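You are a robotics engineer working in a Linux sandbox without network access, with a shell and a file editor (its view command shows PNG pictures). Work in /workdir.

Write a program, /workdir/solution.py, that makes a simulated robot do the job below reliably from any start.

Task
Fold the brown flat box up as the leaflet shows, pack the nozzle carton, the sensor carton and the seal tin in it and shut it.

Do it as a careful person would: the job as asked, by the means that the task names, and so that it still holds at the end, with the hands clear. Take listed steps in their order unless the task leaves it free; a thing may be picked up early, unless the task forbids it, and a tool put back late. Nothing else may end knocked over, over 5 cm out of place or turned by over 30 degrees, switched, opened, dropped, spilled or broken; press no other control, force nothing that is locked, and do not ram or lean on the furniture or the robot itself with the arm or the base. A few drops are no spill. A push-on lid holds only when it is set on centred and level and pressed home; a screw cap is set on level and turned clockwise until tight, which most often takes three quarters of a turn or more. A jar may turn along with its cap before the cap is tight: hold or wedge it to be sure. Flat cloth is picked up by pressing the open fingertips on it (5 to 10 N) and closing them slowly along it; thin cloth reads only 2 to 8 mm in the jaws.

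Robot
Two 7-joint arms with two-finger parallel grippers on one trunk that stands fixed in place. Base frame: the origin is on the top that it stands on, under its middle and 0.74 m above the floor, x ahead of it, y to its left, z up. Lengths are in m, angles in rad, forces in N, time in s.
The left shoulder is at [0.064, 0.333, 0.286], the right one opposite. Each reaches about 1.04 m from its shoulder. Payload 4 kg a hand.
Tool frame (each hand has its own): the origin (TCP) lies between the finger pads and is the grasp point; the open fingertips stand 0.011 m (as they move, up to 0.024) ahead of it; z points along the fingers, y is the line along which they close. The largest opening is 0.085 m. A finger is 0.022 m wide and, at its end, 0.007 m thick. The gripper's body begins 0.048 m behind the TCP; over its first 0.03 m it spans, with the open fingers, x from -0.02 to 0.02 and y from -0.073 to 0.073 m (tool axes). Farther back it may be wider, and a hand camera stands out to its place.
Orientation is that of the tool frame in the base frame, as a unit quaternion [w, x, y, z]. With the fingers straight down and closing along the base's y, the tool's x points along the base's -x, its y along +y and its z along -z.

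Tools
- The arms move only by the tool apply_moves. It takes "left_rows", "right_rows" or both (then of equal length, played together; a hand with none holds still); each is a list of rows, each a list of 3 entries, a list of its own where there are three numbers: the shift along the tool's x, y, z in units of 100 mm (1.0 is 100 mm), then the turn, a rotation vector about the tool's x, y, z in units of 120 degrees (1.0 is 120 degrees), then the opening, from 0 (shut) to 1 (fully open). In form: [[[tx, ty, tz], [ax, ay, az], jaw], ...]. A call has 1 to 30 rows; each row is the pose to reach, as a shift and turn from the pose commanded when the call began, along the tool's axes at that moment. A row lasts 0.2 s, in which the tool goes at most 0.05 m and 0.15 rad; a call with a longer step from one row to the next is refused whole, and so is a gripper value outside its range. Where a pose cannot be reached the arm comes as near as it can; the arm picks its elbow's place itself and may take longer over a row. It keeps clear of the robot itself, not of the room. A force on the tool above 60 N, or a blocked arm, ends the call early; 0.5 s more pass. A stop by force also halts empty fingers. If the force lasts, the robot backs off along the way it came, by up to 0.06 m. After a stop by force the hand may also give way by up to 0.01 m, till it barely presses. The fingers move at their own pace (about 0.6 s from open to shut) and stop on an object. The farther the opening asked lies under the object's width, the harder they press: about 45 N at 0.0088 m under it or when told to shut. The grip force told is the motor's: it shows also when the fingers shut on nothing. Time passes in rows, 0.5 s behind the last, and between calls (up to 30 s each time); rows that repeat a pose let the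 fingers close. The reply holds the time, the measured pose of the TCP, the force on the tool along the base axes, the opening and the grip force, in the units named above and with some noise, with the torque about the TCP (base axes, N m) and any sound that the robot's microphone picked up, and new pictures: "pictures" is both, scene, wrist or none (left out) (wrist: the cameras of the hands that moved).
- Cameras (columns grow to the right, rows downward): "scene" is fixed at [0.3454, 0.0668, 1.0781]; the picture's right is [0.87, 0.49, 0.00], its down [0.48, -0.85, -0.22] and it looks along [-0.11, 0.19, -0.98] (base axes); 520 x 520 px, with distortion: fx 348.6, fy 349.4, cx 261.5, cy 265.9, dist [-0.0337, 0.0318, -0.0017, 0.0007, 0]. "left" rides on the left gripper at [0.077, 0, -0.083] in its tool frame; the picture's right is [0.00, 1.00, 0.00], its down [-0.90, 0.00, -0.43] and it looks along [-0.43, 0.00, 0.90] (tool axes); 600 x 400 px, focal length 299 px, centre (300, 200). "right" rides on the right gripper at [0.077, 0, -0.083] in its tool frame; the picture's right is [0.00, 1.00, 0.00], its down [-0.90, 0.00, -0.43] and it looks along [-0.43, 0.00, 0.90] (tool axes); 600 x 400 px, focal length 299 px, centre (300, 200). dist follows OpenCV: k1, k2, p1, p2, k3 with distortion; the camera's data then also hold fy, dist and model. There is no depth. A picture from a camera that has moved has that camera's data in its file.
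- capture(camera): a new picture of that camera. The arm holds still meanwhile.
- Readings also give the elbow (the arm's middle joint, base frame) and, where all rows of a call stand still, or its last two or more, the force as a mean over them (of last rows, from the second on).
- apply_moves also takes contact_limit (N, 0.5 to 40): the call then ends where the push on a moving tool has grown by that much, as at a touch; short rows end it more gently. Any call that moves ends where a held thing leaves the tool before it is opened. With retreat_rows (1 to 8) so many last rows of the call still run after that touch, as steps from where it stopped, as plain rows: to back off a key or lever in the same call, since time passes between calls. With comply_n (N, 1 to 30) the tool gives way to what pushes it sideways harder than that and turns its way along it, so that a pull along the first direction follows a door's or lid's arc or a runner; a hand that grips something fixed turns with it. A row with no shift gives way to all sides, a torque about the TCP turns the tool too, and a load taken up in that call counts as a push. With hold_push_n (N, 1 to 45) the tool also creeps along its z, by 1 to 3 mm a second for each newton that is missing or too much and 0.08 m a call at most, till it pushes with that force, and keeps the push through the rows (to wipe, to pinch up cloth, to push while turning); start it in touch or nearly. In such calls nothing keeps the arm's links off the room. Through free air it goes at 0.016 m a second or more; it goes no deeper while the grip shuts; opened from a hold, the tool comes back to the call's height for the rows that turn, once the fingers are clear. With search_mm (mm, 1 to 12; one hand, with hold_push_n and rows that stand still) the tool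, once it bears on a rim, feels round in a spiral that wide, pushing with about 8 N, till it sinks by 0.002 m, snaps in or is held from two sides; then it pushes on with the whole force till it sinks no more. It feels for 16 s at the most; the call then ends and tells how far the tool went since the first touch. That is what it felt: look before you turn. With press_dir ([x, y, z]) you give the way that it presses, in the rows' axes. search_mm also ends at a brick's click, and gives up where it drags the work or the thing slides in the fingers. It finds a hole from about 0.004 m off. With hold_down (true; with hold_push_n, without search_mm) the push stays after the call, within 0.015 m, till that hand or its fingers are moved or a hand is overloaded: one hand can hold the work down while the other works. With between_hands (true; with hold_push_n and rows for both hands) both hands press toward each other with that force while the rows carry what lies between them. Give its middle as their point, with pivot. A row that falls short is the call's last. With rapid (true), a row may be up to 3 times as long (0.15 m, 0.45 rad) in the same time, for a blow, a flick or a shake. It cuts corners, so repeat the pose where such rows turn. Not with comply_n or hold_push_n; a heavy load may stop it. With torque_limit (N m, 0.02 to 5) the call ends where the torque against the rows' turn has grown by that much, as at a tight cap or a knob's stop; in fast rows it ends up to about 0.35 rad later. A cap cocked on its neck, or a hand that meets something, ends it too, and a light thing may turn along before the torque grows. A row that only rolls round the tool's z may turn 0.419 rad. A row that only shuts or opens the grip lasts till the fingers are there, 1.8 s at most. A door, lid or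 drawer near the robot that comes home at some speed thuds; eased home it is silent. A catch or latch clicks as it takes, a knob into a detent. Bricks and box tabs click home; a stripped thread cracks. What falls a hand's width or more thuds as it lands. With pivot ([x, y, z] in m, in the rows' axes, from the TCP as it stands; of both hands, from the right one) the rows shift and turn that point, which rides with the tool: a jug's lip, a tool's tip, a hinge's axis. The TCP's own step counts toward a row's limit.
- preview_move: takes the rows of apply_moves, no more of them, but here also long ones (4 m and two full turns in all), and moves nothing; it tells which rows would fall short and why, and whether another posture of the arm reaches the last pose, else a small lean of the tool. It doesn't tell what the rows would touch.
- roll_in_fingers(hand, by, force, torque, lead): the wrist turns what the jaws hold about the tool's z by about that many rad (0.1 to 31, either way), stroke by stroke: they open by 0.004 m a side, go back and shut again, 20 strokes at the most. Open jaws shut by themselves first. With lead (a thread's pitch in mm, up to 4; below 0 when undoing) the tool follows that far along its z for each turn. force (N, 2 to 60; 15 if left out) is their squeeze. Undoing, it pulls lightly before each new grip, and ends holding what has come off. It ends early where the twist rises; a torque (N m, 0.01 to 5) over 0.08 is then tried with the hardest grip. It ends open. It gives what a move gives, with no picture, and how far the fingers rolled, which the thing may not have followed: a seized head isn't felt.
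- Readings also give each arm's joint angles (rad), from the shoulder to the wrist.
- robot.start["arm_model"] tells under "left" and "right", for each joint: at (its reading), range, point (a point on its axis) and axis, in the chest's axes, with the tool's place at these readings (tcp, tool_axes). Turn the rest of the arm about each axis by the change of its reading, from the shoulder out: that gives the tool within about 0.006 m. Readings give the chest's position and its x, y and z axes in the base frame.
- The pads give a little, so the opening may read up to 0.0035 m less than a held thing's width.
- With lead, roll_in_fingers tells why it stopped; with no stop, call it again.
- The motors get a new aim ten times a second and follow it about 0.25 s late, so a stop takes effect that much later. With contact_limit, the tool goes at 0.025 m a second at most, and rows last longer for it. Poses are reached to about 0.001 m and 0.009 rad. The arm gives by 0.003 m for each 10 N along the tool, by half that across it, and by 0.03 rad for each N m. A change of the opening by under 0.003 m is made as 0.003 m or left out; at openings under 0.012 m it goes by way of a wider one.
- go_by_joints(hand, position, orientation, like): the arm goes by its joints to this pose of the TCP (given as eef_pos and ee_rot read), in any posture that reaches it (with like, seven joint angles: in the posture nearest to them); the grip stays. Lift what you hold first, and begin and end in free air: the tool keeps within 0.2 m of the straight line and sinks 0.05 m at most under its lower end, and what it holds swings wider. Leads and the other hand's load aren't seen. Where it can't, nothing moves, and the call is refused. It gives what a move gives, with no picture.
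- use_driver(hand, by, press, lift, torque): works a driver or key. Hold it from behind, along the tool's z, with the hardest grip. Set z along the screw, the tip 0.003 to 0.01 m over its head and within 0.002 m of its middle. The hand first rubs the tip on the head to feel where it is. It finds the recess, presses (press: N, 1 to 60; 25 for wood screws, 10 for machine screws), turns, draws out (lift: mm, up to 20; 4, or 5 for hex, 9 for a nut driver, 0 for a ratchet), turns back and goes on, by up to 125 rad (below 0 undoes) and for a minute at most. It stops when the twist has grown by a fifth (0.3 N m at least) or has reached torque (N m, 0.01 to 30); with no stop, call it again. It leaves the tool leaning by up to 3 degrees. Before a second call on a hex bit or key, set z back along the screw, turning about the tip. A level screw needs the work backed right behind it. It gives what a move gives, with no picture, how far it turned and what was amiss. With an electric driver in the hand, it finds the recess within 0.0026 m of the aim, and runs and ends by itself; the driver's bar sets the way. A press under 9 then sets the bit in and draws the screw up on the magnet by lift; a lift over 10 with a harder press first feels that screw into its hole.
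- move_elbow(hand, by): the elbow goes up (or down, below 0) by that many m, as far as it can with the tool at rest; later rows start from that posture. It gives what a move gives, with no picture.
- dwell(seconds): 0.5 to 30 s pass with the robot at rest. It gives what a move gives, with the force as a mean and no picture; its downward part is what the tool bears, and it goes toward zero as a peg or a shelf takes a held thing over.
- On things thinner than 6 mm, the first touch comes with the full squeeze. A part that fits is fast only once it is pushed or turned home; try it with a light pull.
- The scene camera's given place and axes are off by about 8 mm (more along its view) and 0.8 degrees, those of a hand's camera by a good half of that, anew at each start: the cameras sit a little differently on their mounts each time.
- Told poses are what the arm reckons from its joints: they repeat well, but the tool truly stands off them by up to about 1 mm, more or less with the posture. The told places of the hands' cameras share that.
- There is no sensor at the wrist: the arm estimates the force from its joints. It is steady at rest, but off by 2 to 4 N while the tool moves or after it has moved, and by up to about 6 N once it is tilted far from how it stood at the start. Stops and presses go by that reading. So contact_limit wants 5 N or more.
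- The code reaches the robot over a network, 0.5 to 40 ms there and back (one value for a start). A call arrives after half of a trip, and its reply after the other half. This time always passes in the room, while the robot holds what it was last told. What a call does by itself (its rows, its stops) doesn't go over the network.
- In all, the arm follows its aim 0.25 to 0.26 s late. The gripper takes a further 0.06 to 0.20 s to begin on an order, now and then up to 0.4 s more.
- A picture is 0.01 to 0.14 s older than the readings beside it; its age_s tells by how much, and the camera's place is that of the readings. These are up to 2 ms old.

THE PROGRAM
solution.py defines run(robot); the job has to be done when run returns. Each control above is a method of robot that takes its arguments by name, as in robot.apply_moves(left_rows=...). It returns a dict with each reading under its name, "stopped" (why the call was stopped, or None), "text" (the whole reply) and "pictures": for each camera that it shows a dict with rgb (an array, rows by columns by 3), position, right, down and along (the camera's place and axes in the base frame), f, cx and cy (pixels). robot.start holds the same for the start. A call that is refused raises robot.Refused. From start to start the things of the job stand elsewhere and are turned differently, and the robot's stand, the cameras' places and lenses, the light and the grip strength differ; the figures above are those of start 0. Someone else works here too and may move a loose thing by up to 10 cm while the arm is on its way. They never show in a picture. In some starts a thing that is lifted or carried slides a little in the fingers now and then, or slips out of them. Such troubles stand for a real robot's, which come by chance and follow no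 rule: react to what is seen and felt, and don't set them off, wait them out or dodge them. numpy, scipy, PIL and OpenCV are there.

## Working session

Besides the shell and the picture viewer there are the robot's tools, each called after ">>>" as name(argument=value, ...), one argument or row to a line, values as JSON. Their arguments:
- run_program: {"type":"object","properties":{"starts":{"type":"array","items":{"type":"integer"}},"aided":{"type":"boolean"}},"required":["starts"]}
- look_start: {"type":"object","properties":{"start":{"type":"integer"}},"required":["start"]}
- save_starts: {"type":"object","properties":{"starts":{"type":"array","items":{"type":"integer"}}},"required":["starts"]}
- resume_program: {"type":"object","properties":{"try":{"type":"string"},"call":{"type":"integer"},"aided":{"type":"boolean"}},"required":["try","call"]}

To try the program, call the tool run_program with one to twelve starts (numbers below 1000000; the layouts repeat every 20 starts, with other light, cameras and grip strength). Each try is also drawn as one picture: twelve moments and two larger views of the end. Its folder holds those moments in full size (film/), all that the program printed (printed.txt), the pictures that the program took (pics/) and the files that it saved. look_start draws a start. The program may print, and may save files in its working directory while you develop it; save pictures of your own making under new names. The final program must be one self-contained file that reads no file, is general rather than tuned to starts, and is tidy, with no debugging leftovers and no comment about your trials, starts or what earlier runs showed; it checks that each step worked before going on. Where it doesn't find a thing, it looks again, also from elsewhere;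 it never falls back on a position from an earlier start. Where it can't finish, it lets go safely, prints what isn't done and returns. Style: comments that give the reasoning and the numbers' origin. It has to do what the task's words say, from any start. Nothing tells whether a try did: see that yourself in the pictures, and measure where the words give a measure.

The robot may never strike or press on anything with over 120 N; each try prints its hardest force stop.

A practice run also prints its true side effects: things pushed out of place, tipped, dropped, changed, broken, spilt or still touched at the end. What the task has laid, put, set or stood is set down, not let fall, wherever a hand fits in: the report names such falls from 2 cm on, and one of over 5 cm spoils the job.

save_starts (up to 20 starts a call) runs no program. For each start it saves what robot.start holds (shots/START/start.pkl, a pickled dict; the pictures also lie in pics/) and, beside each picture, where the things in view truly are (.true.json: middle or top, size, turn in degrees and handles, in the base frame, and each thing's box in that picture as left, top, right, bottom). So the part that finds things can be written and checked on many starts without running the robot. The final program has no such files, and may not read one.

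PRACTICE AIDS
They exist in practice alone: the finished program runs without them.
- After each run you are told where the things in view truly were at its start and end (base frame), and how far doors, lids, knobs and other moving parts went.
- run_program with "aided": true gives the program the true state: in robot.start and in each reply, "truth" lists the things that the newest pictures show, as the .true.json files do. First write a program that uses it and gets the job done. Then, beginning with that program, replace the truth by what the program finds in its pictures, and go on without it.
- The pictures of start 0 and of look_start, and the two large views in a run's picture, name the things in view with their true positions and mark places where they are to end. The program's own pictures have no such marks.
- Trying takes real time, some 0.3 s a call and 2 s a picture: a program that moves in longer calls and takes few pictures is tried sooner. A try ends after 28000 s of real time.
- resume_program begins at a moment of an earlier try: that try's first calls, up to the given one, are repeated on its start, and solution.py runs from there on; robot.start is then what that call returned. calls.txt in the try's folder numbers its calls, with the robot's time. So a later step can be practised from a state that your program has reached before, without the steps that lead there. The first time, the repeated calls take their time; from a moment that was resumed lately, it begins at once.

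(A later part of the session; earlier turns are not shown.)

```bash
cd /workdir; ls; wc -l src/*.py dev/*.py; cat mk.sh; cat src/a_geometry.py
```

```text
dev
mk.sh
pics
runs
shots
solution.py
src
src_old1
src_old2
start0
   424 src/a_geometry.py
   296 src/b_sight.py
   668 src/c_plan.py
   485 src/d_job.py
   150 dev/aided.py
   153 dev/base.py
    18 dev/ears.py
    20 dev/guard.py
    15 dev/guard2.py
    37 dev/kin0.py
     5 dev/layouts.py
     4 dev/lib.py
    36 dev/lidlib.py
    22 dev/lifts.py
    14 dev/maps.py
    34 dev/mock.py
     1 dev/opt.py
    27 dev/ortho.py
    24 dev/resume.py
    15 dev/setup.py
     9 dev/sheet.py
    11 dev/shotsheet.py
     5 dev/sub.py
    33 dev/survey1.py
    15 dev/t1.py
    21 dev/t10.py
    10 dev/t11.py
     7 dev/t12.py
     8 dev/t13.py
     8 dev/t14.py
     3 dev/t15.py
    11 dev/t16.py
    19 dev/t17.py
    35 dev/t18.py
    22 dev/t19.py
    19 dev/t2.py
    41 dev/t20.py
    26 dev/t21.py
    11 dev/t22.py
     7 dev/t23.py
    26 dev/t24.py
    23 dev/t25.py
    20 dev/t26.py
     7 dev/t27.py
    18 dev/t3.py
    20 dev/t4.py
    51 dev/t5.py
    34 dev/t6.py
    34 dev/t7.py
    23 dev/t8.py
    12 dev/t9.py
    17 dev/titems.py
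    56 dev/tplan.py
    20 dev/tr.py
    20 dev/tsurvey.py
  3150 total
#!/bin/sh
cd /workdir && cat src/a_geometry.py src/b_sight.py src/c_plan.py src/d_job.py dev/aided.py "$@" > solution.py
import re
from collections import Counter, namedtuple
from functools import lru_cache
from itertools import combinations, product

import cv2
import numpy as np
from scipy.optimize import least_squares, minimize
from scipy.sparse import coo_matrix
from scipy.sparse.csgraph import dijkstra
from scipy.spatial import cKDTree
from scipy.spatial.transform import Rotation

rad = np.radians
X, Y, Z = np.eye(3)


class Snag(Exception):
    """A step did not go as planned; the hands back off and it is tried again."""


class OutOfReach(Snag):
    """An arm fell short of a pose."""


class GiveUp(Exception):
    """The job cannot be finished."""


def unit(v):
    v = np.asarray(v, float)
    return v / np.maximum(np.linalg.norm(v, axis=-1, keepdims=True), 1e-12)


def rot(vector):
    return cv2.Rodrigues(np.asarray(vector, float))[0]


def rot_vector(R):
    return Rotation.from_matrix(R).as_rotvec()


def wrap(angle):
    return (angle + np.pi) % (2 * np.pi) - np.pi


def heading(angle):
    return np.array([np.cos(angle), np.sin(angle), 0.0])


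def placed(place, points):
    """Points given in the frame of a thing that lies at place = (x, y, yaw)."""
    return np.asarray(points) @ rot(Z * place[2]).T + [place[0], place[1], 0]


def unplaced(place, points):
    return (np.asarray(points) - [place[0], place[1], 0]) @ rot(Z * place[2])


def downward(camera_side, lean_x=0.0, lean_y=0.0):
    """Fingers down, the tool's x along camera_side, the wrist leant toward its x and y (degrees)."""
    x = unit(camera_side)
    return np.column_stack([x, np.cross(-Z, x), -Z]) @ rot(-Y * rad(lean_x)) @ rot(X * rad(lean_y))


# ---------------------------------------------------------------------------------------------
# The blank. Its frame has the origin under the middle of the base, +y toward the lid. The
# outline and the creases are measured from straight-down pictures of the flat blank.
# ---------------------------------------------------------------------------------------------

CARD = 0.003  # thickness; the creases turn about its middle
Panel = namedtuple("Panel", "parent crease outward outline")


def _panels():
    def mirrored(half):
        return half + [(-x, y) for x, y in half[::-1]]

    def panel(parent, crease, outward, outline, side=1):
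        flip = np.array([side, 1, 1])
        points = np.array([(x, y, 0) for x, y in outline[::side]]) / 1000 * flip + Z * CARD / 2
        return Panel(parent, np.array([*crease, 0]) / 1000 * flip + Z * CARD / 2, outward * flip, points)

    # In mm, each outline counter-clockwise.
    panels = {
        "base": panel(None, (0, 0), Y, mirrored([(86.5, -81.5), (86.5, 81.5)])),
        "front": panel("base", (0, -81.5), -Y, mirrored([(87.7, -130.7), (87.7, -81.5)])),
        "top": panel("front", (0, -130.7), -Y, mirrored([(84, -137.3), (84, -130.7)])),
        "inner": panel("top", (0, -137.3), -Y, mirrored(
            [(30.5, -184.4), (31, -187.6), (63.5, -187.6), (64, -184.4), (80.6, -184.4), (83.6, -137.3)])),
        "back": panel("base", (0, 81.5), Y, mirrored([(86.5, 81.5), (86.5, 130.7)])),
        "lid": panel("back", (0, 130.7), Y, mirrored([(83, 130.7), (83, 283.7)])),
        "flap": panel("lid", (0, 283.7), Y, mirrored([(77.5, 283.7), (66, 325.6)])),
    }
    for side, tag in ((1, "+"), (-1, "-")):
        panels["side" + tag] = panel(
            "base", (86.5, 0), X, [(86.5, -78), (135.7, -78), (135.7, 78), (86.5, 78)], side)
        panels["front ear" + tag] = panel(
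            "side" + tag, (112, -78), -Y, [(89.5, -138.3), (123.5, -138.3), (134, -118), (134, -78), (89.5, -78)], side)
        panels["back ear" + tag] = panel(
            "side" + tag, (112, 78), Y, [(89.5, 78), (134, 78), (134, 115.3), (123.8, 135.3), (89.5, 135.3)], side)
        panels["wing" + tag] = panel(
            "lid", (82, 207), X,
            [(82, 137), (95.3, 141.6), (111, 158.6), (123.3, 183.3), (123.3, 262.7), (82, 277.6)], side)
    return panels


PANELS = _panels()
SIGN = {"+": 1, "-": -1}


def panel_frames(angles):
    """For each panel the turn and shift that take it from the flat blank to the given folds (degrees)."""
    frames = {}
    for name, panel in PANELS.items():
        if panel.parent is None:
            frames[name] = np.eye(3), np.zeros(3)
            continue
        R, t = frames[panel.parent]
        fold = rot(np.cross(panel.outward, Z) * rad(angles.get(name, 0)))
        frames[name] = R @ fold, R @ (panel.crease - fold @ panel.crease) + t
    return frames


def along_outline(outline, spacing):
    """Evenly spread points on a closed outline, and the direction of the outline at each."""
    points, directions = [], []
    for a, b in zip(outline, np.roll(outline, -1, axis=0)):
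        count = max(1, round(np.linalg.norm(b - a) / spacing))
        points += [a + (b - a) * (i + 0.5) / count for i in range(count)]
        directions += [unit(b - a)] * count
    return np.array(points), np.array(directions)


RIMS = {name: np.vstack([along_outline(panel.outline, 0.012)[0], panel.outline]) for name, panel in PANELS.items()}


def card_points(angles, without=()):
    """Points on the rims of all panels, in the box's frame."""
    return np.vstack([RIMS[name] @ R.T + t for name, (R, t) in panel_frames(angles).items() if name not in without])


def raised(points):
    return points[points[:, 2] > 0.008]


ITEM_HEIGHT = 0.02
ITEMS = {"nozzle carton": (0.075, 0.044), "sensor carton": (0.085, 0.034), "seal tin": (0.051, 0.051)}


# ---------------------------------------------------------------------------------------------
# The robot
# ---------------------------------------------------------------------------------------------

HANDS = ("left", "right")
OTHER = {"left": "right", "right": "left"}
SHOULDER = {"left": np.array([0.06, 0.33, 0.286]), "right": np.array([0.06, -0.33, 0.286])}
WRIST = 0.3095  # from the arm model: the wrist's axes cross this far behind the TCP
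OPEN = 0.085
PAD = 0.011  # half a finger's width
FINGER = 0.007  # its thickness at the end
HIGH = 0.32  # TCP height for travel: the fingertips pass over the leaflet's top (0.265)
SETTLING = 5  # s; a bent crease takes its set with a time constant of about 3 s
REST, INSIST = 0, -1  # given as a way's step: the hand waits there; or first makes up for the arm's give


def tip(gap):
    """How far the fingertips stand ahead of the TCP: they swing on 57 mm links, from 0.011 to 0.024."""
    sine = gap / 2 / 0.05715 - 0.1028
    return 0.024 + 0.05715 * (np.sqrt(1 - sine ** 2) - 0.9947)


@lru_cache(None)
def tool_balls(gap):
    """The hand, its camera and the arm up to the wrist as balls (x, y, z, radius) in the tool frame."""
    half, end = gap / 2, tip(gap)
    balls = [(0, 0, -0.075, 0.040), (0, 0, -0.115, 0.043), (0.077, 0, -0.088, 0.031), (0.05, 0, -0.118, 0.028)]
    balls += [(0, 0, -back, 0.049) for back in (0.165, 0.215, 0.265, WRIST)]
    for s in (-1, 1):
        balls += [(0, s * (half + 0.002), end - 0.010, 0.011), (0, s * (half + 0.005), end - 0.030, 0.013),
                  (0, s * (half + 0.014), end - 0.053, 0.018), (0, s * (0.043 + 0.12 * gap), -0.062, 0.022),
                  (0.058, s * 0.02, -0.155, 0.033)]
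    return np.array(balls)


def hand_balls(p, R, gap):
    balls = tool_balls(gap)
    return np.column_stack([p + balls[:, :3] @ R.T, balls[:, 3]])


def high_elbow(hand, wrist):
    """Where the elbow is when it is right up. The arm's links are 0.421 and 0.314 long."""
    way, span = unit(wrist - SHOULDER[hand]), np.linalg.norm(wrist - SHOULDER[hand], axis=-1, keepdims=True)
    along = (0.421 ** 2 - 0.314 ** 2 + span ** 2) / (2 * span)
    return SHOULDER[hand] + along * way + np.sqrt(np.maximum(0.421 ** 2 - along ** 2, 0)) * unit(Z - way * way[..., 2:])


def arm_balls(hand, p, R, gap, elbow=None):
    """The whole arm as balls in the base frame."""
    wrist = p - WRIST * R[:, 2]
    elbow = high_elbow(hand, wrist) if elbow is None else elbow
    links = np.vstack([np.linspace(wrist, elbow, 6)[1:], np.linspace(elbow, SHOULDER[hand], 7)[1:]])
    return np.vstack([hand_balls(p, R, gap), np.column_stack([links, np.full(11, 0.05)])])


def ball_gap(a, b):
    return (np.linalg.norm(a[:, None, :3] - b[:, :3], axis=-1) - a[:, 3:] - b[:, 3]).min()


def to_polar(hand, p, R):
    """A pose as the arm sees it: bearing and reach of the wrist, height, lean, and roll from the bearing."""
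    wrist = p - WRIST * R[:, 2] - SHOULDER[hand]
    outer = np.sign(SHOULDER[hand][1]) * 0.9  # the way behind the shoulder leads round its outer side
    bearing = outer + wrap(np.arctan2(wrist[1], wrist[0]) - outer)
    local = rot(-Z * bearing) @ R
    lean = unit(np.cross(-Z, local[:, 2])) * np.arccos(np.clip(-local[2, 2], -1, 1))
    x = rot(-lean) @ local[:, 0]
    return np.array([bearing, np.hypot(wrist[0], wrist[1]), p[2], lean[0], lean[1], np.arctan2(x[1], x[0])])


def from_polar(hand, polar):
    bearing, reach, height, lean_x, lean_y, roll = polar
    R = rot(Z * bearing) @ rot([lean_x, lean_y, 0]) @ downward(heading(roll))
    p = SHOULDER[hand] + reach * heading(bearing) + WRIST * R[:, 2]
    return np.array([p[0], p[1], height]), R


class Arms:
    """Moves the hands through poses in the base frame, keeping track of what each was last told."""
    ROWS = 30  # the most that a call takes

    def __init__(self, robot, room):
        self.robot, self.room = robot, room
        self.reading = robot.start
        self.p, self.R, self.gap = {}, {}, {}
        self.clicks = 0
        for hand in HANDS:
            self.p[hand], self.R[hand] = self.measured(hand)
            self.gap[hand] = min(OPEN, self.opening(hand))

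    def measured(self, hand):
        w, x, y, z = self.reading[hand + "_ee_rot"]
        return np.array(self.reading[hand + "_eef_pos"], float), Rotation.from_quat([x, y, z, w]).as_matrix()

    def force(self, hand):
        return np.array(self.reading[hand + "_contact_force"], float)

    def opening(self, hand):
        return self.reading[hand + "_finger_gap"]

    def give(self, hand):
        """The arm yields to a load by about 1 mm for 2 N, which tells the load better than the force reading."""
        return self.measured(hand)[0] - self.p[hand]

    def balls(self, hand):
        return arm_balls(hand, self.p[hand], self.R[hand], self.gap[hand], self.reading[hand + "_elbow"])

    def rows(self, hand, poses):
        p0, R0 = self.p[hand], self.R[hand]
        return [[(R0.T @ (p - p0) / 0.1).tolist(), (rot_vector(R0.T @ R) / rad(120)).tolist(), float(gap / OPEN)]
                for p, R, gap in poses]

    def play(self, hand, poses, carrying=False, **options):
        """Goes through (p, R, gap) poses, one a row. Returns False if a contact limit ended the move."""
        other = OTHER[hand]
        while poses:
            batch, poses = poses[:self.ROWS], poses[self.ROWS:]
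            try:
                self.reading = self.robot.apply_moves(**{hand + "_rows": self.rows(hand, batch)}, **options)
            except self.robot.Refused as refusal:
                raise Snag(f"a move was refused: {refusal}") from None
            self.p[hand], self.R[hand], self.gap[hand] = batch[-1]
            text, stopped = self.reading["text"], self.reading["stopped"]
            self.clicks += " ".join(re.findall(r"heard: (.*)", text)).count("click")
            if not stopped and "out of reach" not in text:
                continue
            row = re.search(r"row (\d+)", stopped or text)
            done = min(int(row.group(1)), len(batch)) if row else len(batch)
            self.p[hand], self.R[hand], self.gap[hand] = *self.measured(hand), batch[done - 1][2]
            if not stopped:
                raise OutOfReach(f"the {hand} hand did not reach its pose")
            # A stop leaves both hands where they are, and so also ends the other's push.
            pushing = self.p[other], self.R[other]
            self.p[other], self.R[other] = self.measured(other)
            if "left the tool" in stopped and not carrying:
                # Card that was only pressed on counts as held; leaving it is meant.
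                if np.linalg.norm(pushing[0] - self.p[other]) > 0.003:
                    self.go(other, *pushing, step=0.005)
                rest = batch[done - 1:] + poses
                poses = self.line(hand, *rest[0], step=0.02) + rest[1:]
            elif "contact_limit" in options and "passed its limit" not in stopped and "left the tool" not in stopped:
                return False
            else:
                raise Snag(stopped.split(";")[0])
        return True

    def line(self, hand, p, R=None, gap=None, step=0.04, start=None):
        """Poses on a straight line, within the 0.05 m and 0.15 rad that a row may go."""
        p0, R0, gap0 = start or (self.p[hand], self.R[hand], self.gap[hand])
        turn = rot_vector(R0.T @ (R0 if R is None else R))
        count = max(1, int(np.ceil(max(np.linalg.norm(p - p0) / step, np.linalg.norm(turn) / min(0.13, 5 * step)))))
        return [(p0 + (p - p0) * f, R0 @ rot(turn * f), gap0 if gap is None else gap)
                for f in np.arange(1, count + 1) / count]

    def go(self, hand, p, R=None, gap=None, step=0.04, **options):
        return self.play(hand, self.line(hand, np.asarray(p, float), R, gap, step), **options)

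    def follow(self, hand, ways, R, **options):
        """Goes through (point, gap, step a row) ways with the tool's orientation fixed."""
        poses = []
        for p, gap, step in ways:
            if step > 0:
                poses += self.line(hand, p, R, gap, step, poses[-1] if poses else None)
                continue
            if not self.play(hand, poses, **options):
                return False
            poses = []
            if step == INSIST:
                self.insist(hand)
            self.reading = self.robot.dwell(seconds=SETTLING)
        return self.play(hand, poses, **options)

    def insist(self, hand):
        """Pushes on till the hand truly is where it was sent."""
        aim = self.p[hand]
        for _ in range(3):
            short = aim - self.measured(hand)[0]
            if np.linalg.norm(short) < 0.002 or np.linalg.norm(self.force(hand)) > 35:
                break
            self.go(hand, self.p[hand] + short, step=0.003)

    def grip(self, hand, gap):
        self.play(hand, [(self.p[hand], self.R[hand], gap)])

    def rise(self, hand, height=HIGH, **options):
        x, y, z = self.p[hand]
        if z < height - 0.002:
            self.follow(hand, [(np.array([x, y, min(height, z + 0.03)]), None, 0.015),
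                               (np.array([x, y, height]), None, 0.045)], None, **options)

    def route(self, hand, start, end, gap):
        """The least room on the best way from one pose to another, and its rows.

        It leads round the arm's own base, never rolling the camera past the shoulder, where the last
        joint ends. The robot does not keep its hands off each other or off the room, so bearing,
        reach and the hand's own turn are each timed early, evenly or late, whichever passes best."""
        a, b = to_polar(hand, *start), to_polar(hand, *end)
        other = self.balls(OTHER[hand])

        def poses(timing, count):
            f = np.arange(count + 1)[:, None] / count
            shares = np.hstack([f, np.minimum(2 * f, 1), np.maximum(2 * f - 1, 0)])
            polar = a + (b - a) * shares[:, [timing[0] % 3, timing[1], 0, *[timing[2]] * 3]]
            if timing[0] == 3:  # the wrist takes the chord, as far as the shoulder lets it
                x, y, _ = ((1 - f) * a[1] * heading(a[0]) + f * b[1] * heading(b[0])).T
                polar[:, 0], polar[:, 1] = np.arctan2(y, x), np.maximum(np.hypot(x, y), min(a[1], b[1], 0.26))
            return [from_polar(hand, row) for row in polar]

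        best = -1, None, None
        chords = [(3, 0, turn) for turn in range(3)] if abs(a[0] - b[0]) < 2.8 else []
        for timing in chords + list(product(range(3), repeat=3)):
            path = poses(timing, 16)
            balls = np.vstack([arm_balls(hand, *pose, gap) for pose in path[1:-1]])
            near = np.vstack([hand_balls(*pose, gap) for pose in path[1:-1]])
            room = min(ball_gap(balls, other) - 0.01, (self.room.hand_distance(near[:, :3]) - near[:, 3]).min())
            if room > best[0] + 0.002:
                best = room, timing, path
            if room > 0.025:
                break
        room, timing, path = best
        longest = max(max(np.linalg.norm(p1 - p0) / 0.045, np.linalg.norm(rot_vector(R0.T @ R1)) / 0.135)
                      for (p0, R0), (p1, R1) in zip(path, path[1:]))
        return room, [(*pose, gap) for pose in poses(timing, max(1, int(np.ceil(longest * 16))))[1:]]

    def swing(self, hand, p, R, gap=None):
        self.rise(hand)
        self.travel(hand, self.route(hand, (self.p[hand], self.R[hand]), (p, R), self.gap[hand] if gap is None else gap)[1])

    def travel(self, hand, poses, **options):
        """The arm answers a roll of the hand by swinging its elbow out of line, so that is raised again on the way."""
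        while poses:
            rolls = np.array([to_polar(hand, p, R)[5] for p, R, _ in poses]) - to_polar(hand, self.p[hand], self.R[hand])[5]
            count = max(1, np.sum(np.maximum.accumulate(np.abs(rolls)) < 0.8))
            self.play(hand, poses[:count], **options)
            poses = poses[count:]
            self.raise_elbow(hand)
        # Rows are steps from the pose last commanded, so a stop can leave an offset; in free air it shows.
        p, R = self.measured(hand)
        if np.linalg.norm(p - self.p[hand]) > 0.002 or np.linalg.norm(rot_vector(R.T @ self.R[hand])) > 0.015:
            self.p[hand], self.R[hand] = p, R

    def raise_elbow(self, hand):
        """With the upper arm upright, the first joint can wind up; reaching out from there would flip the arm over."""
        bearing = to_polar(hand, self.p[hand], self.R[hand])[0] * np.sign(SHOULDER[hand][1])
        if abs(self.reading[hand + "_joint angles"][0] + bearing) > 1.25 and self.p[hand][2] > HIGH - 0.01:
            self.elbow_up(hand)
        astray = high_elbow(hand, self.p[hand] - WRIST * self.R[hand][:, 2]) - self.reading[hand + "_elbow"]
        if np.linalg.norm(astray) > 0.04:
            try:
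                self.reading = self.robot.move_elbow(hand=hand, by=float(astray[2] + 0.02))
            except self.robot.Refused as refusal:
                print(f"The {hand} elbow stays where it is: {refusal}")

    def make_way(self, hand, points):
        """Takes this hand up and out to its own side, the farther, the nearer the other comes with these points."""
        side = np.sign(SHOULDER[hand][1])
        bearing = np.interp((side * np.asarray(points)[..., 1]).max(), [-0.2, 0.05, 0.25], rad([-25, 10, 55]))
        now = to_polar(hand, self.p[hand], self.R[hand])
        self.rise(hand)
        if side * now[0] < bearing - 0.05:
            self.swing(hand, *from_polar(hand, [side * bearing, 0.31, HIGH, 0, 0, np.clip(now[5], -2.2, 2.2)]))

    def elbow_up(self, hand):
        """Takes the plain posture, with the whole arm in one upright plane."""
        polar = to_polar(hand, self.p[hand], self.R[hand])
        side = np.sign(SHOULDER[hand][1])
        x, y, z, w = Rotation.from_matrix(self.R[hand]).as_quat()
        like = [-side * polar[0], 0.1, 0, 1.7, 0, 1.3, -side * polar[5]]
        try:
            self.reading = self.robot.go_by_joints(hand=hand, position=self.p[hand].tolist(),
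                                                   orientation=[float(v) for v in (w, x, y, z)],
                                                   like=[float(v) for v in like])
        except self.robot.Refused as refusal:
            print(f"The {hand} arm keeps its posture: {refusal}")
```

```bash
cd /workdir; cat src/b_sight.py
```

```text
# ---------------------------------------------------------------------------------------------
# Sight. Each camera has its own colour cast, so colours are told against the bench's blue, by
# two ratios that shade leaves alone: "warm" is log(red / blue), "green" is green against both.
# Against the bench, card is 0.94 warm, anything white or grey about 0.5, the tin 0.55 green.
# ---------------------------------------------------------------------------------------------

def sample(image, uv):
    image = image.astype(np.uint8) if image.dtype == bool else image
    flat = np.asarray(uv, np.float32).reshape(-1, 2)
    padded = np.resize(flat, (-(-len(flat) // 1000), 1000, 2))  # remap takes fewer than 32767 rows
    return cv2.remap(image, padded, None, cv2.INTER_LINEAR, borderMode=cv2.BORDER_REPLICATE).ravel()[:len(flat)].reshape(uv.shape[:-1])


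class Camera:
    def __init__(self):
        self.mount = np.zeros(6)  # its turn and shift from the told place, in its own axes
        self.blue = np.zeros(2)  # the bench's warm and green


def ring(x, y, z, radius):
    return np.array([x, y, z]) + radius * np.array([heading(a) for a in rad(range(0, 360, 15))])


ROBOT_PARTS = [np.vstack([ring(0.06, y, 0, 0.05), ring(0.06, y, 0.2, 0.056), ring(0.06, y, 0.33, 0.07)]) for y in (0.33, -0.33)]
ROBOT_PARTS += [np.vstack([ring(0, 0, 0, 0.05), ring(0.02, 0, 0.085, 0.04), ring(-0.06, 0, 0.06, 0.03)]),
                np.vstack([ring(0.02, 0, 0.08, 0.022), ring(-0.06, 0, 0.38, 0.022)])]


BALL = unit([corner for corner in product((-1, 0, 1), repeat=3) if any(corner)]) * 1.1
LEAFLET = np.array([[depth, across, z] for depth, z in ((0, 0), (0.193, 0), (0.138, 0.265)) for across in (-0.215, 0.215)])


class View:
    """A picture of a hand's camera, taken with the fingers this far open."""

    def __init__(self, picture, camera, gap):
        self.camera = camera
        self.axes = np.column_stack([picture[name] for name in ("right", "down", "along")])
        self.position = np.array(picture["position"])
        self.focal, self.centre = picture["f"], np.array([picture["cx"], picture["cy"]])
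        red, green, blue = cv2.split(np.log(cv2.GaussianBlur(picture["rgb"].astype(np.float32), (0, 0), 0.7) + 4))
        self.ratios, self.light = (red - blue, green - (red + blue) / 2), (red + green + blue) / 3
        self.clear = np.zeros(self.light.shape, np.uint8)
        top, half = round(226 + 220 * gap), int(1180 * gap)  # the fingers fill the lower corners
        self.clear[3:top, 3:-3] = self.clear[top:385, 300 - half:300 + half] = 1
        for part in ROBOT_PARTS:
            self.fill(self.clear, part, 0)

    @property
    def eye(self):
        return self.position + self.axes @ self.camera.mount[3:]

    def project(self, points):
        local = (points - self.eye) @ (self.axes @ rot(self.camera.mount[:3]))
        return self.centre + self.focal * local[..., :2] / np.maximum(local[..., 2:], 0.01)

    def on_level(self, uv, height):
        ray = self.axes @ rot(self.camera.mount[:3]) @ [*(uv - self.centre) / self.focal, 1]
        return self.eye + ray * (height - self.eye[2]) / min(ray[2], -0.01)

    def fill(self, image, points, value):
        """Paints the convex body with these corners."""
        cv2.fillConvexPoly(image, cv2.convexHull(np.round(self.project(points) * 8).astype(np.int32)), value, shift=3)

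    def hide(self, balls):
        for *middle, radius in balls[(balls[:, :3] - self.eye) @ self.axes[:, 2] > balls[:, 3] + 0.01]:
            self.fill(self.clear, middle + radius * BALL, 0)

    def shows(self, uv):
        return sample(self.clear, uv) > 0

    @property
    def warm(self):
        return self.ratios[0] - np.float32(self.camera.blue[0])

    @property
    def green(self):
        return self.ratios[1] - np.float32(self.camera.blue[1])

    @property
    def bench(self):
        return (np.abs(self.warm) < 0.16) & (np.abs(self.green) < 0.1)

    @property
    def card(self):
        return (np.abs(self.warm - 0.92) < 0.22) & (np.abs(self.green - 0.04) < 0.06)


def grid(x_range, y_range, spacing, height=0.0):
    x, y = np.meshgrid(np.arange(*x_range, spacing), np.arange(*y_range, spacing), indexing="ij")
    return np.dstack([x, y, np.full_like(x, height)])


def learn_blue(camera, views):
    """Round the robot's foot the bench is the bluest thing of any size."""
    points = grid((0, 0.2), (-0.4, 0.4), 0.005).reshape(-1, 3)
    pixels = [(view, view.project(points)) for view in views]
    ratios = np.hstack([[sample(image, uv[view.shows(uv)]) for image in view.ratios] for view, uv in pixels if view.shows(uv).any()])
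    camera.blue = np.median(ratios[:, np.abs(ratios[0] - np.percentile(ratios[0], 10)) < 0.15], axis=1)


class BenchPlan:
    """What any of the views shows at each spot of the bench's level. What stands up hides some, but adds no blue."""
    SPACING = 0.004

    def __init__(self, views):
        self.points = grid((-0.5, 0.7), (-0.95, 0.95), self.SPACING)
        self.blue, self.card, self.seen = np.zeros((3, *self.points.shape[:2]), bool)
        for view in views:
            uv = view.project(self.points)
            shown = view.shows(uv)
            self.blue |= shown & (sample(view.bench, uv) > 0)
            self.card |= shown & (sample(view.card, uv) > 0)
            self.seen |= shown
        solid = cv2.morphologyEx(self.blue.astype(np.uint8), cv2.MORPH_OPEN, np.ones((4, 4), np.uint8))
        xs = self.points[solid.sum(axis=1) * self.SPACING > 0.3, 0, 0]
        ys = self.points[0, solid.sum(axis=0) * self.SPACING > 0.15, 1]
        if len(xs) < 50 or len(ys) < 50:
            raise Snag("the bench is not in view")
        # From beyond the bench's edge its blue side, 0.03 deep, shows too.
        eye = max((view.eye for view in views), key=lambda e: e[0])
        self.edges = xs[0], xs[-1] - max(eye[0] - xs[-1], 0) * 0.03 / eye[2], ys[0], ys[-1]
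        x, y = self.points[..., 0], self.points[..., 1]
        self.inside = (x > xs[0]) & (x < xs[-1]) & (y > ys[0]) & (y < ys[-1])

    def cells(self, points):
        return ((points - self.points[0, 0]) / self.SPACING)[..., 1::-1]

    def match(self, field, points, weights, yaws):
        """The place at which the field, summed over these weighted points, is greatest, and that sum."""
        coarse = cv2.blur(field.astype(np.float32), (3, 3))[::3, ::3]
        half = int(np.linalg.norm(points, axis=1).max() / self.SPACING / 3) + 1
        best = -np.inf, None
        for yaw in yaws:
            kernel = np.zeros((2 * half + 1,) * 2, np.float32)
            np.add.at(kernel, tuple(np.round(placed((0, 0, yaw), points)[:, :2].T / self.SPACING / 3).astype(int) + half), weights)
            score = cv2.filter2D(coarse, -1, kernel, borderType=cv2.BORDER_CONSTANT)
            if score.max() > best[0]:
                i, j = np.unravel_index(score.argmax(), score.shape)
                best = score.max(), np.array([*self.points[3 * i, 3 * j, :2], yaw])
        fine = cv2.GaussianBlur(field.astype(np.float32), (0, 0), 1.0)
        steps = np.vstack([np.zeros(3), np.diag([0.008, 0.008, 0.04])])
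        fit = minimize(lambda place: -sample(fine, self.cells(placed(place, points))) @ weights, best[1],
                       method="Nelder-Mead", options={"initial_simplex": best[1] + steps, "xatol": 0.0003})
        return fit.x, -fit.fun

    def blank(self):
        points = grid((-0.15, 0.15), (-0.204, 0.34), 0.005).reshape(-1, 3)
        on_card = within_blank(points)
        field = self.inside * ((self.card & ~self.blue) * 1.0 - self.blue)
        place, score = self.match(field, points, np.where(on_card, 1, -1) / len(points), rad(np.arange(0, 360, 4)))
        if score < 0.5:
            raise Snag("the flat box is not in view")
        return place

    def leaflet(self, box):
        """Its front edge lies on the bench, with bare bench or the blank before it, and the bench never shows behind."""
        points = grid((-0.04, 0.1), (-0.25, 0.25), 0.004).reshape(-1, 3) + [0.002, 0.002, 0]
        covered = (points[:, 0] > 0) & (np.abs(points[:, 1]) < 0.21)
        free = self.blue | within_blank(unplaced(box, self.points))
        field = self.inside * self.seen * np.where(free, -1.0, 1.0)
        weights = np.where(covered, 0.5 / covered.sum(), -0.5 / (~covered).sum())
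        weights[covered & (points[:, 0] > 0.03)] *= 0.5
        yaws = rad(np.add.outer([0, 180], np.arange(-36, 37, 4)).ravel())
        place, score = self.match(field, points, weights, yaws)
        return place if score > 0.4 else (2, 0, 0)


def within_blank(points):
    mask = np.zeros((600, 600), np.uint8)  # in mm
    for panel in PANELS.values():
        cv2.fillPoly(mask, [np.round(panel.outline[:, :2] * 1000 + 250).astype(np.int32)], 1)
    return sample(mask, np.clip(points[..., :2] * 1000 + 250, 0, 599)) > 0


EDGES = {name: along_outline(panel.outline, 0.005) for name, panel in PANELS.items()}


def faces(frames, place, name):
    """The outlines of a panel's two faces, in the base frame."""
    R, t = frames[name]
    return [placed(place, (PANELS[name].outline + Z * side * CARD / 2) @ R.T + t) for side in (1, -1)]


def drawn(view, place, frames):
    """The picture's mask of the card."""
    mask = np.zeros(view.light.shape, np.uint8)
    for name in PANELS:
        view.fill(mask, np.vstack(faces(frames, place, name)), 1)
    return mask


def silhouette(view, place, angles, reach, names=PANELS):
    """Pairs points of the card's outline (box frame) with where card truly meets bench, within reach pixels."""
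    frames = panel_frames(angles)
    parts = [(EDGES[name][0] @ R.T + t, EDGES[name][1] @ R.T, np.tile(R[:, 2], (len(EDGES[name][0]), 1)))
             for name, (R, t) in frames.items() if name in names]
    points, along, normal = (np.vstack(part) for part in zip(*parts))

    def shift(way):
        return view.project(placed(place, points + 0.001 * way)) - uv

    uv = view.project(placed(place, points))
    out = unit(shift(along))[:, ::-1] * [1, -1]
    out *= np.sign((out * shift(np.cross(along, normal))).sum(axis=1, keepdims=True))
    points = points + normal * CARD / 2 * np.sign((out * shift(normal)).sum(axis=1, keepdims=True))
    uv = view.project(placed(place, points))
    mask = drawn(view, place, frames)
    outer = view.shows(uv) & (sample(mask, uv[:, None] + out[:, None] * np.array([[2], [5]])).sum(axis=1) == 0)
    points, uv, out = points[outer], uv[outer], out[outer]
    if not len(points):
        return points, uv, out
    offsets = np.arange(-reach - 2, reach + 2.1, 0.5)
    warm = sample(view.warm, uv[:, None] + out[:, None] * offsets[:, None]) - 0.47
    crossing = (warm[:, 4:-5] > 0) & (warm[:, 5:-4] <= 0) & (warm[:, :-9] > 0.2) & (warm[:, 9:] < -0.27)
    first = np.where(crossing, np.abs(offsets[4:-5]), 99).argmin(axis=1) + 4
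    found = crossing.any(axis=1)
    before, after = (warm[np.flatnonzero(found), first[found] + i] for i in (0, 1))
    offset = offsets[first[found]] + 0.5 * before / (before - after)
    return points[found], uv[found] + out[found] * offset[:, None], out[found]


def fit_place(views, place, angles, cameras=(), reaches=(10, 5, 3), names=PANELS):
    """Refines the box's place, and the mounts of these cameras with it. Returns it, with the count of good points."""
    def misses(values):
        for i, camera in enumerate(cameras):
            camera.mount = values[3 + 6 * i:9 + 6 * i]
        gaps = [((view.project(placed(values[:3], points)) - uv) * out).sum(axis=1) for view, (points, uv, out) in zip(views, pairs)]
        # A mount is off by about 0.008 rad and 0.004 m; the place keeps to the guess where nothing shows.
        return np.concatenate(gaps + [values[3:] / np.tile([0.016] * 3 + [0.008] * 3, len(cameras)), (values[:3] - place) * 5])

    values = np.concatenate([place] + [camera.mount for camera in cameras])
    for reach in reaches:
        pairs = [silhouette(view, values[:3], angles, reach, names) for view in views]
        values = least_squares(misses, values, loss="cauchy", f_scale=reach / 5, x_scale=0.01, diff_step=None).x
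    return values[:3], int((np.abs(misses(values)) < 1).sum())


def item_corners(name, spacing=None):
    length, width = ITEMS[name]
    outline = np.array([[1, 1, 0], [-1, 1, 0], [-1, -1, 0], [1, -1, 0]]) * [length, width, 0] / 2
    if name == "seal tin":
        outline = ring(0, 0, 0, width / 2)
    elif spacing:
        outline = along_outline(outline, spacing)[0]
    return np.vstack([outline, outline + Z * ITEM_HEIGHT])


def item_colours(view):
    """Where each item's own colour shows, and where anything but bench or card does."""
    warm, green, bench = view.warm, view.green, view.bench
    weight = cv2.blur(bench.astype(np.float32), (81, 81))
    bright = (weight > 0.05) & (view.light - cv2.blur(view.light * bench, (81, 81)) / np.maximum(weight, 0.05) > 0.22)
    # Glare can wash the nozzle carton's deep blue out; it is then far brighter than the bench.
    own = {"seal tin": green > 0.25, "sensor carton": (green < -0.1) & (warm > 0.5),
           "nozzle carton": (np.abs(green) < 0.2) & ((warm < -0.22) | (bright & (warm < 0.3)))}
    print_ = cv2.morphologyEx(own["sensor carton"].astype(np.uint8), cv2.MORPH_CLOSE, np.ones((7, 7), np.uint8)) > 0
    return own, print_ | (~view.card & (~bench | bright))


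def sightings(view, name, room, near=None):
    """The places at which this view may show the item, each with a score up to 1 for how well its outline fits."""
    own, foreign = item_colours(view)
    others = np.any([own[other] for other in ITEMS if other not in (name, "nozzle carton")], axis=0)
    field = np.where(foreign & ~others, 1, -1).astype(np.float32) * view.clear
    seeds = cv2.morphologyEx(own[name] * view.clear, cv2.MORPH_CLOSE, np.ones((5, 5), np.uint8))
    _, _, stats, middles = cv2.connectedComponentsWithStats(cv2.morphologyEx(seeds, cv2.MORPH_OPEN, np.ones((3, 3), np.uint8)))
    found = []
    for area, middle in zip(stats[1:, 4], middles[1:]):
        seed = view.on_level(middle, ITEM_HEIGHT / 2)
        if not 1e-4 < area * (np.linalg.norm(seed - view.eye) / view.focal) ** 2 < 8e-3 or room.on_bench(seed) < 0:
            continue
        if near is not None and np.hypot(*(seed - near)[:2]) > 0.15:
            continue
        patch = grid((-0.09, 0.0905), (-0.09, 0.0905), 0.001) + seed
        image = sample(field, view.project(patch))
        slant = (seed - view.eye) / (seed - view.eye)[2]
        best = -1, None
        for yaw in rad(range(0, 1 if name == "seal tin" else 180, 3)):
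            corners = placed((0, 0, yaw), item_corners(name))
            corners = corners - slant * (corners[:, 2:] - ITEM_HEIGHT / 2)
            body = np.zeros((121, 121), np.uint8)
            cv2.fillConvexPoly(body, cv2.convexHull(np.round(corners[:, 1::-1] * 8000 + 480).astype(np.int32)), 1, shift=3)
            rim = cv2.dilate(body, np.ones((11, 11), np.uint8)) - body
            score = cv2.matchTemplate(image, (0.6 * body / body.sum() - 0.4 * rim / rim.sum()).astype(np.float32), cv2.TM_CCORR)
            if score.max() > best[0]:
                i, j = np.unravel_index(score.argmax(), score.shape)
                best = float(score.max()), np.array([*patch[i + 60, j + 60, :2], yaw])
        top = view.project(placed(best[1], grid((-0.025, 0.025), (-0.016, 0.016), 0.002, ITEM_HEIGHT)))
        white = (np.abs(sample(view.warm, top) - 0.5) < 0.15).mean()
        labelled = white > 0.15 and np.ptp(np.percentile(sample(view.light, top), [5, 90])) > 0.15
        if sample(others, top).mean() < 0.05 and (labelled or name != "nozzle carton"):
            found.append(best)
    return found
```

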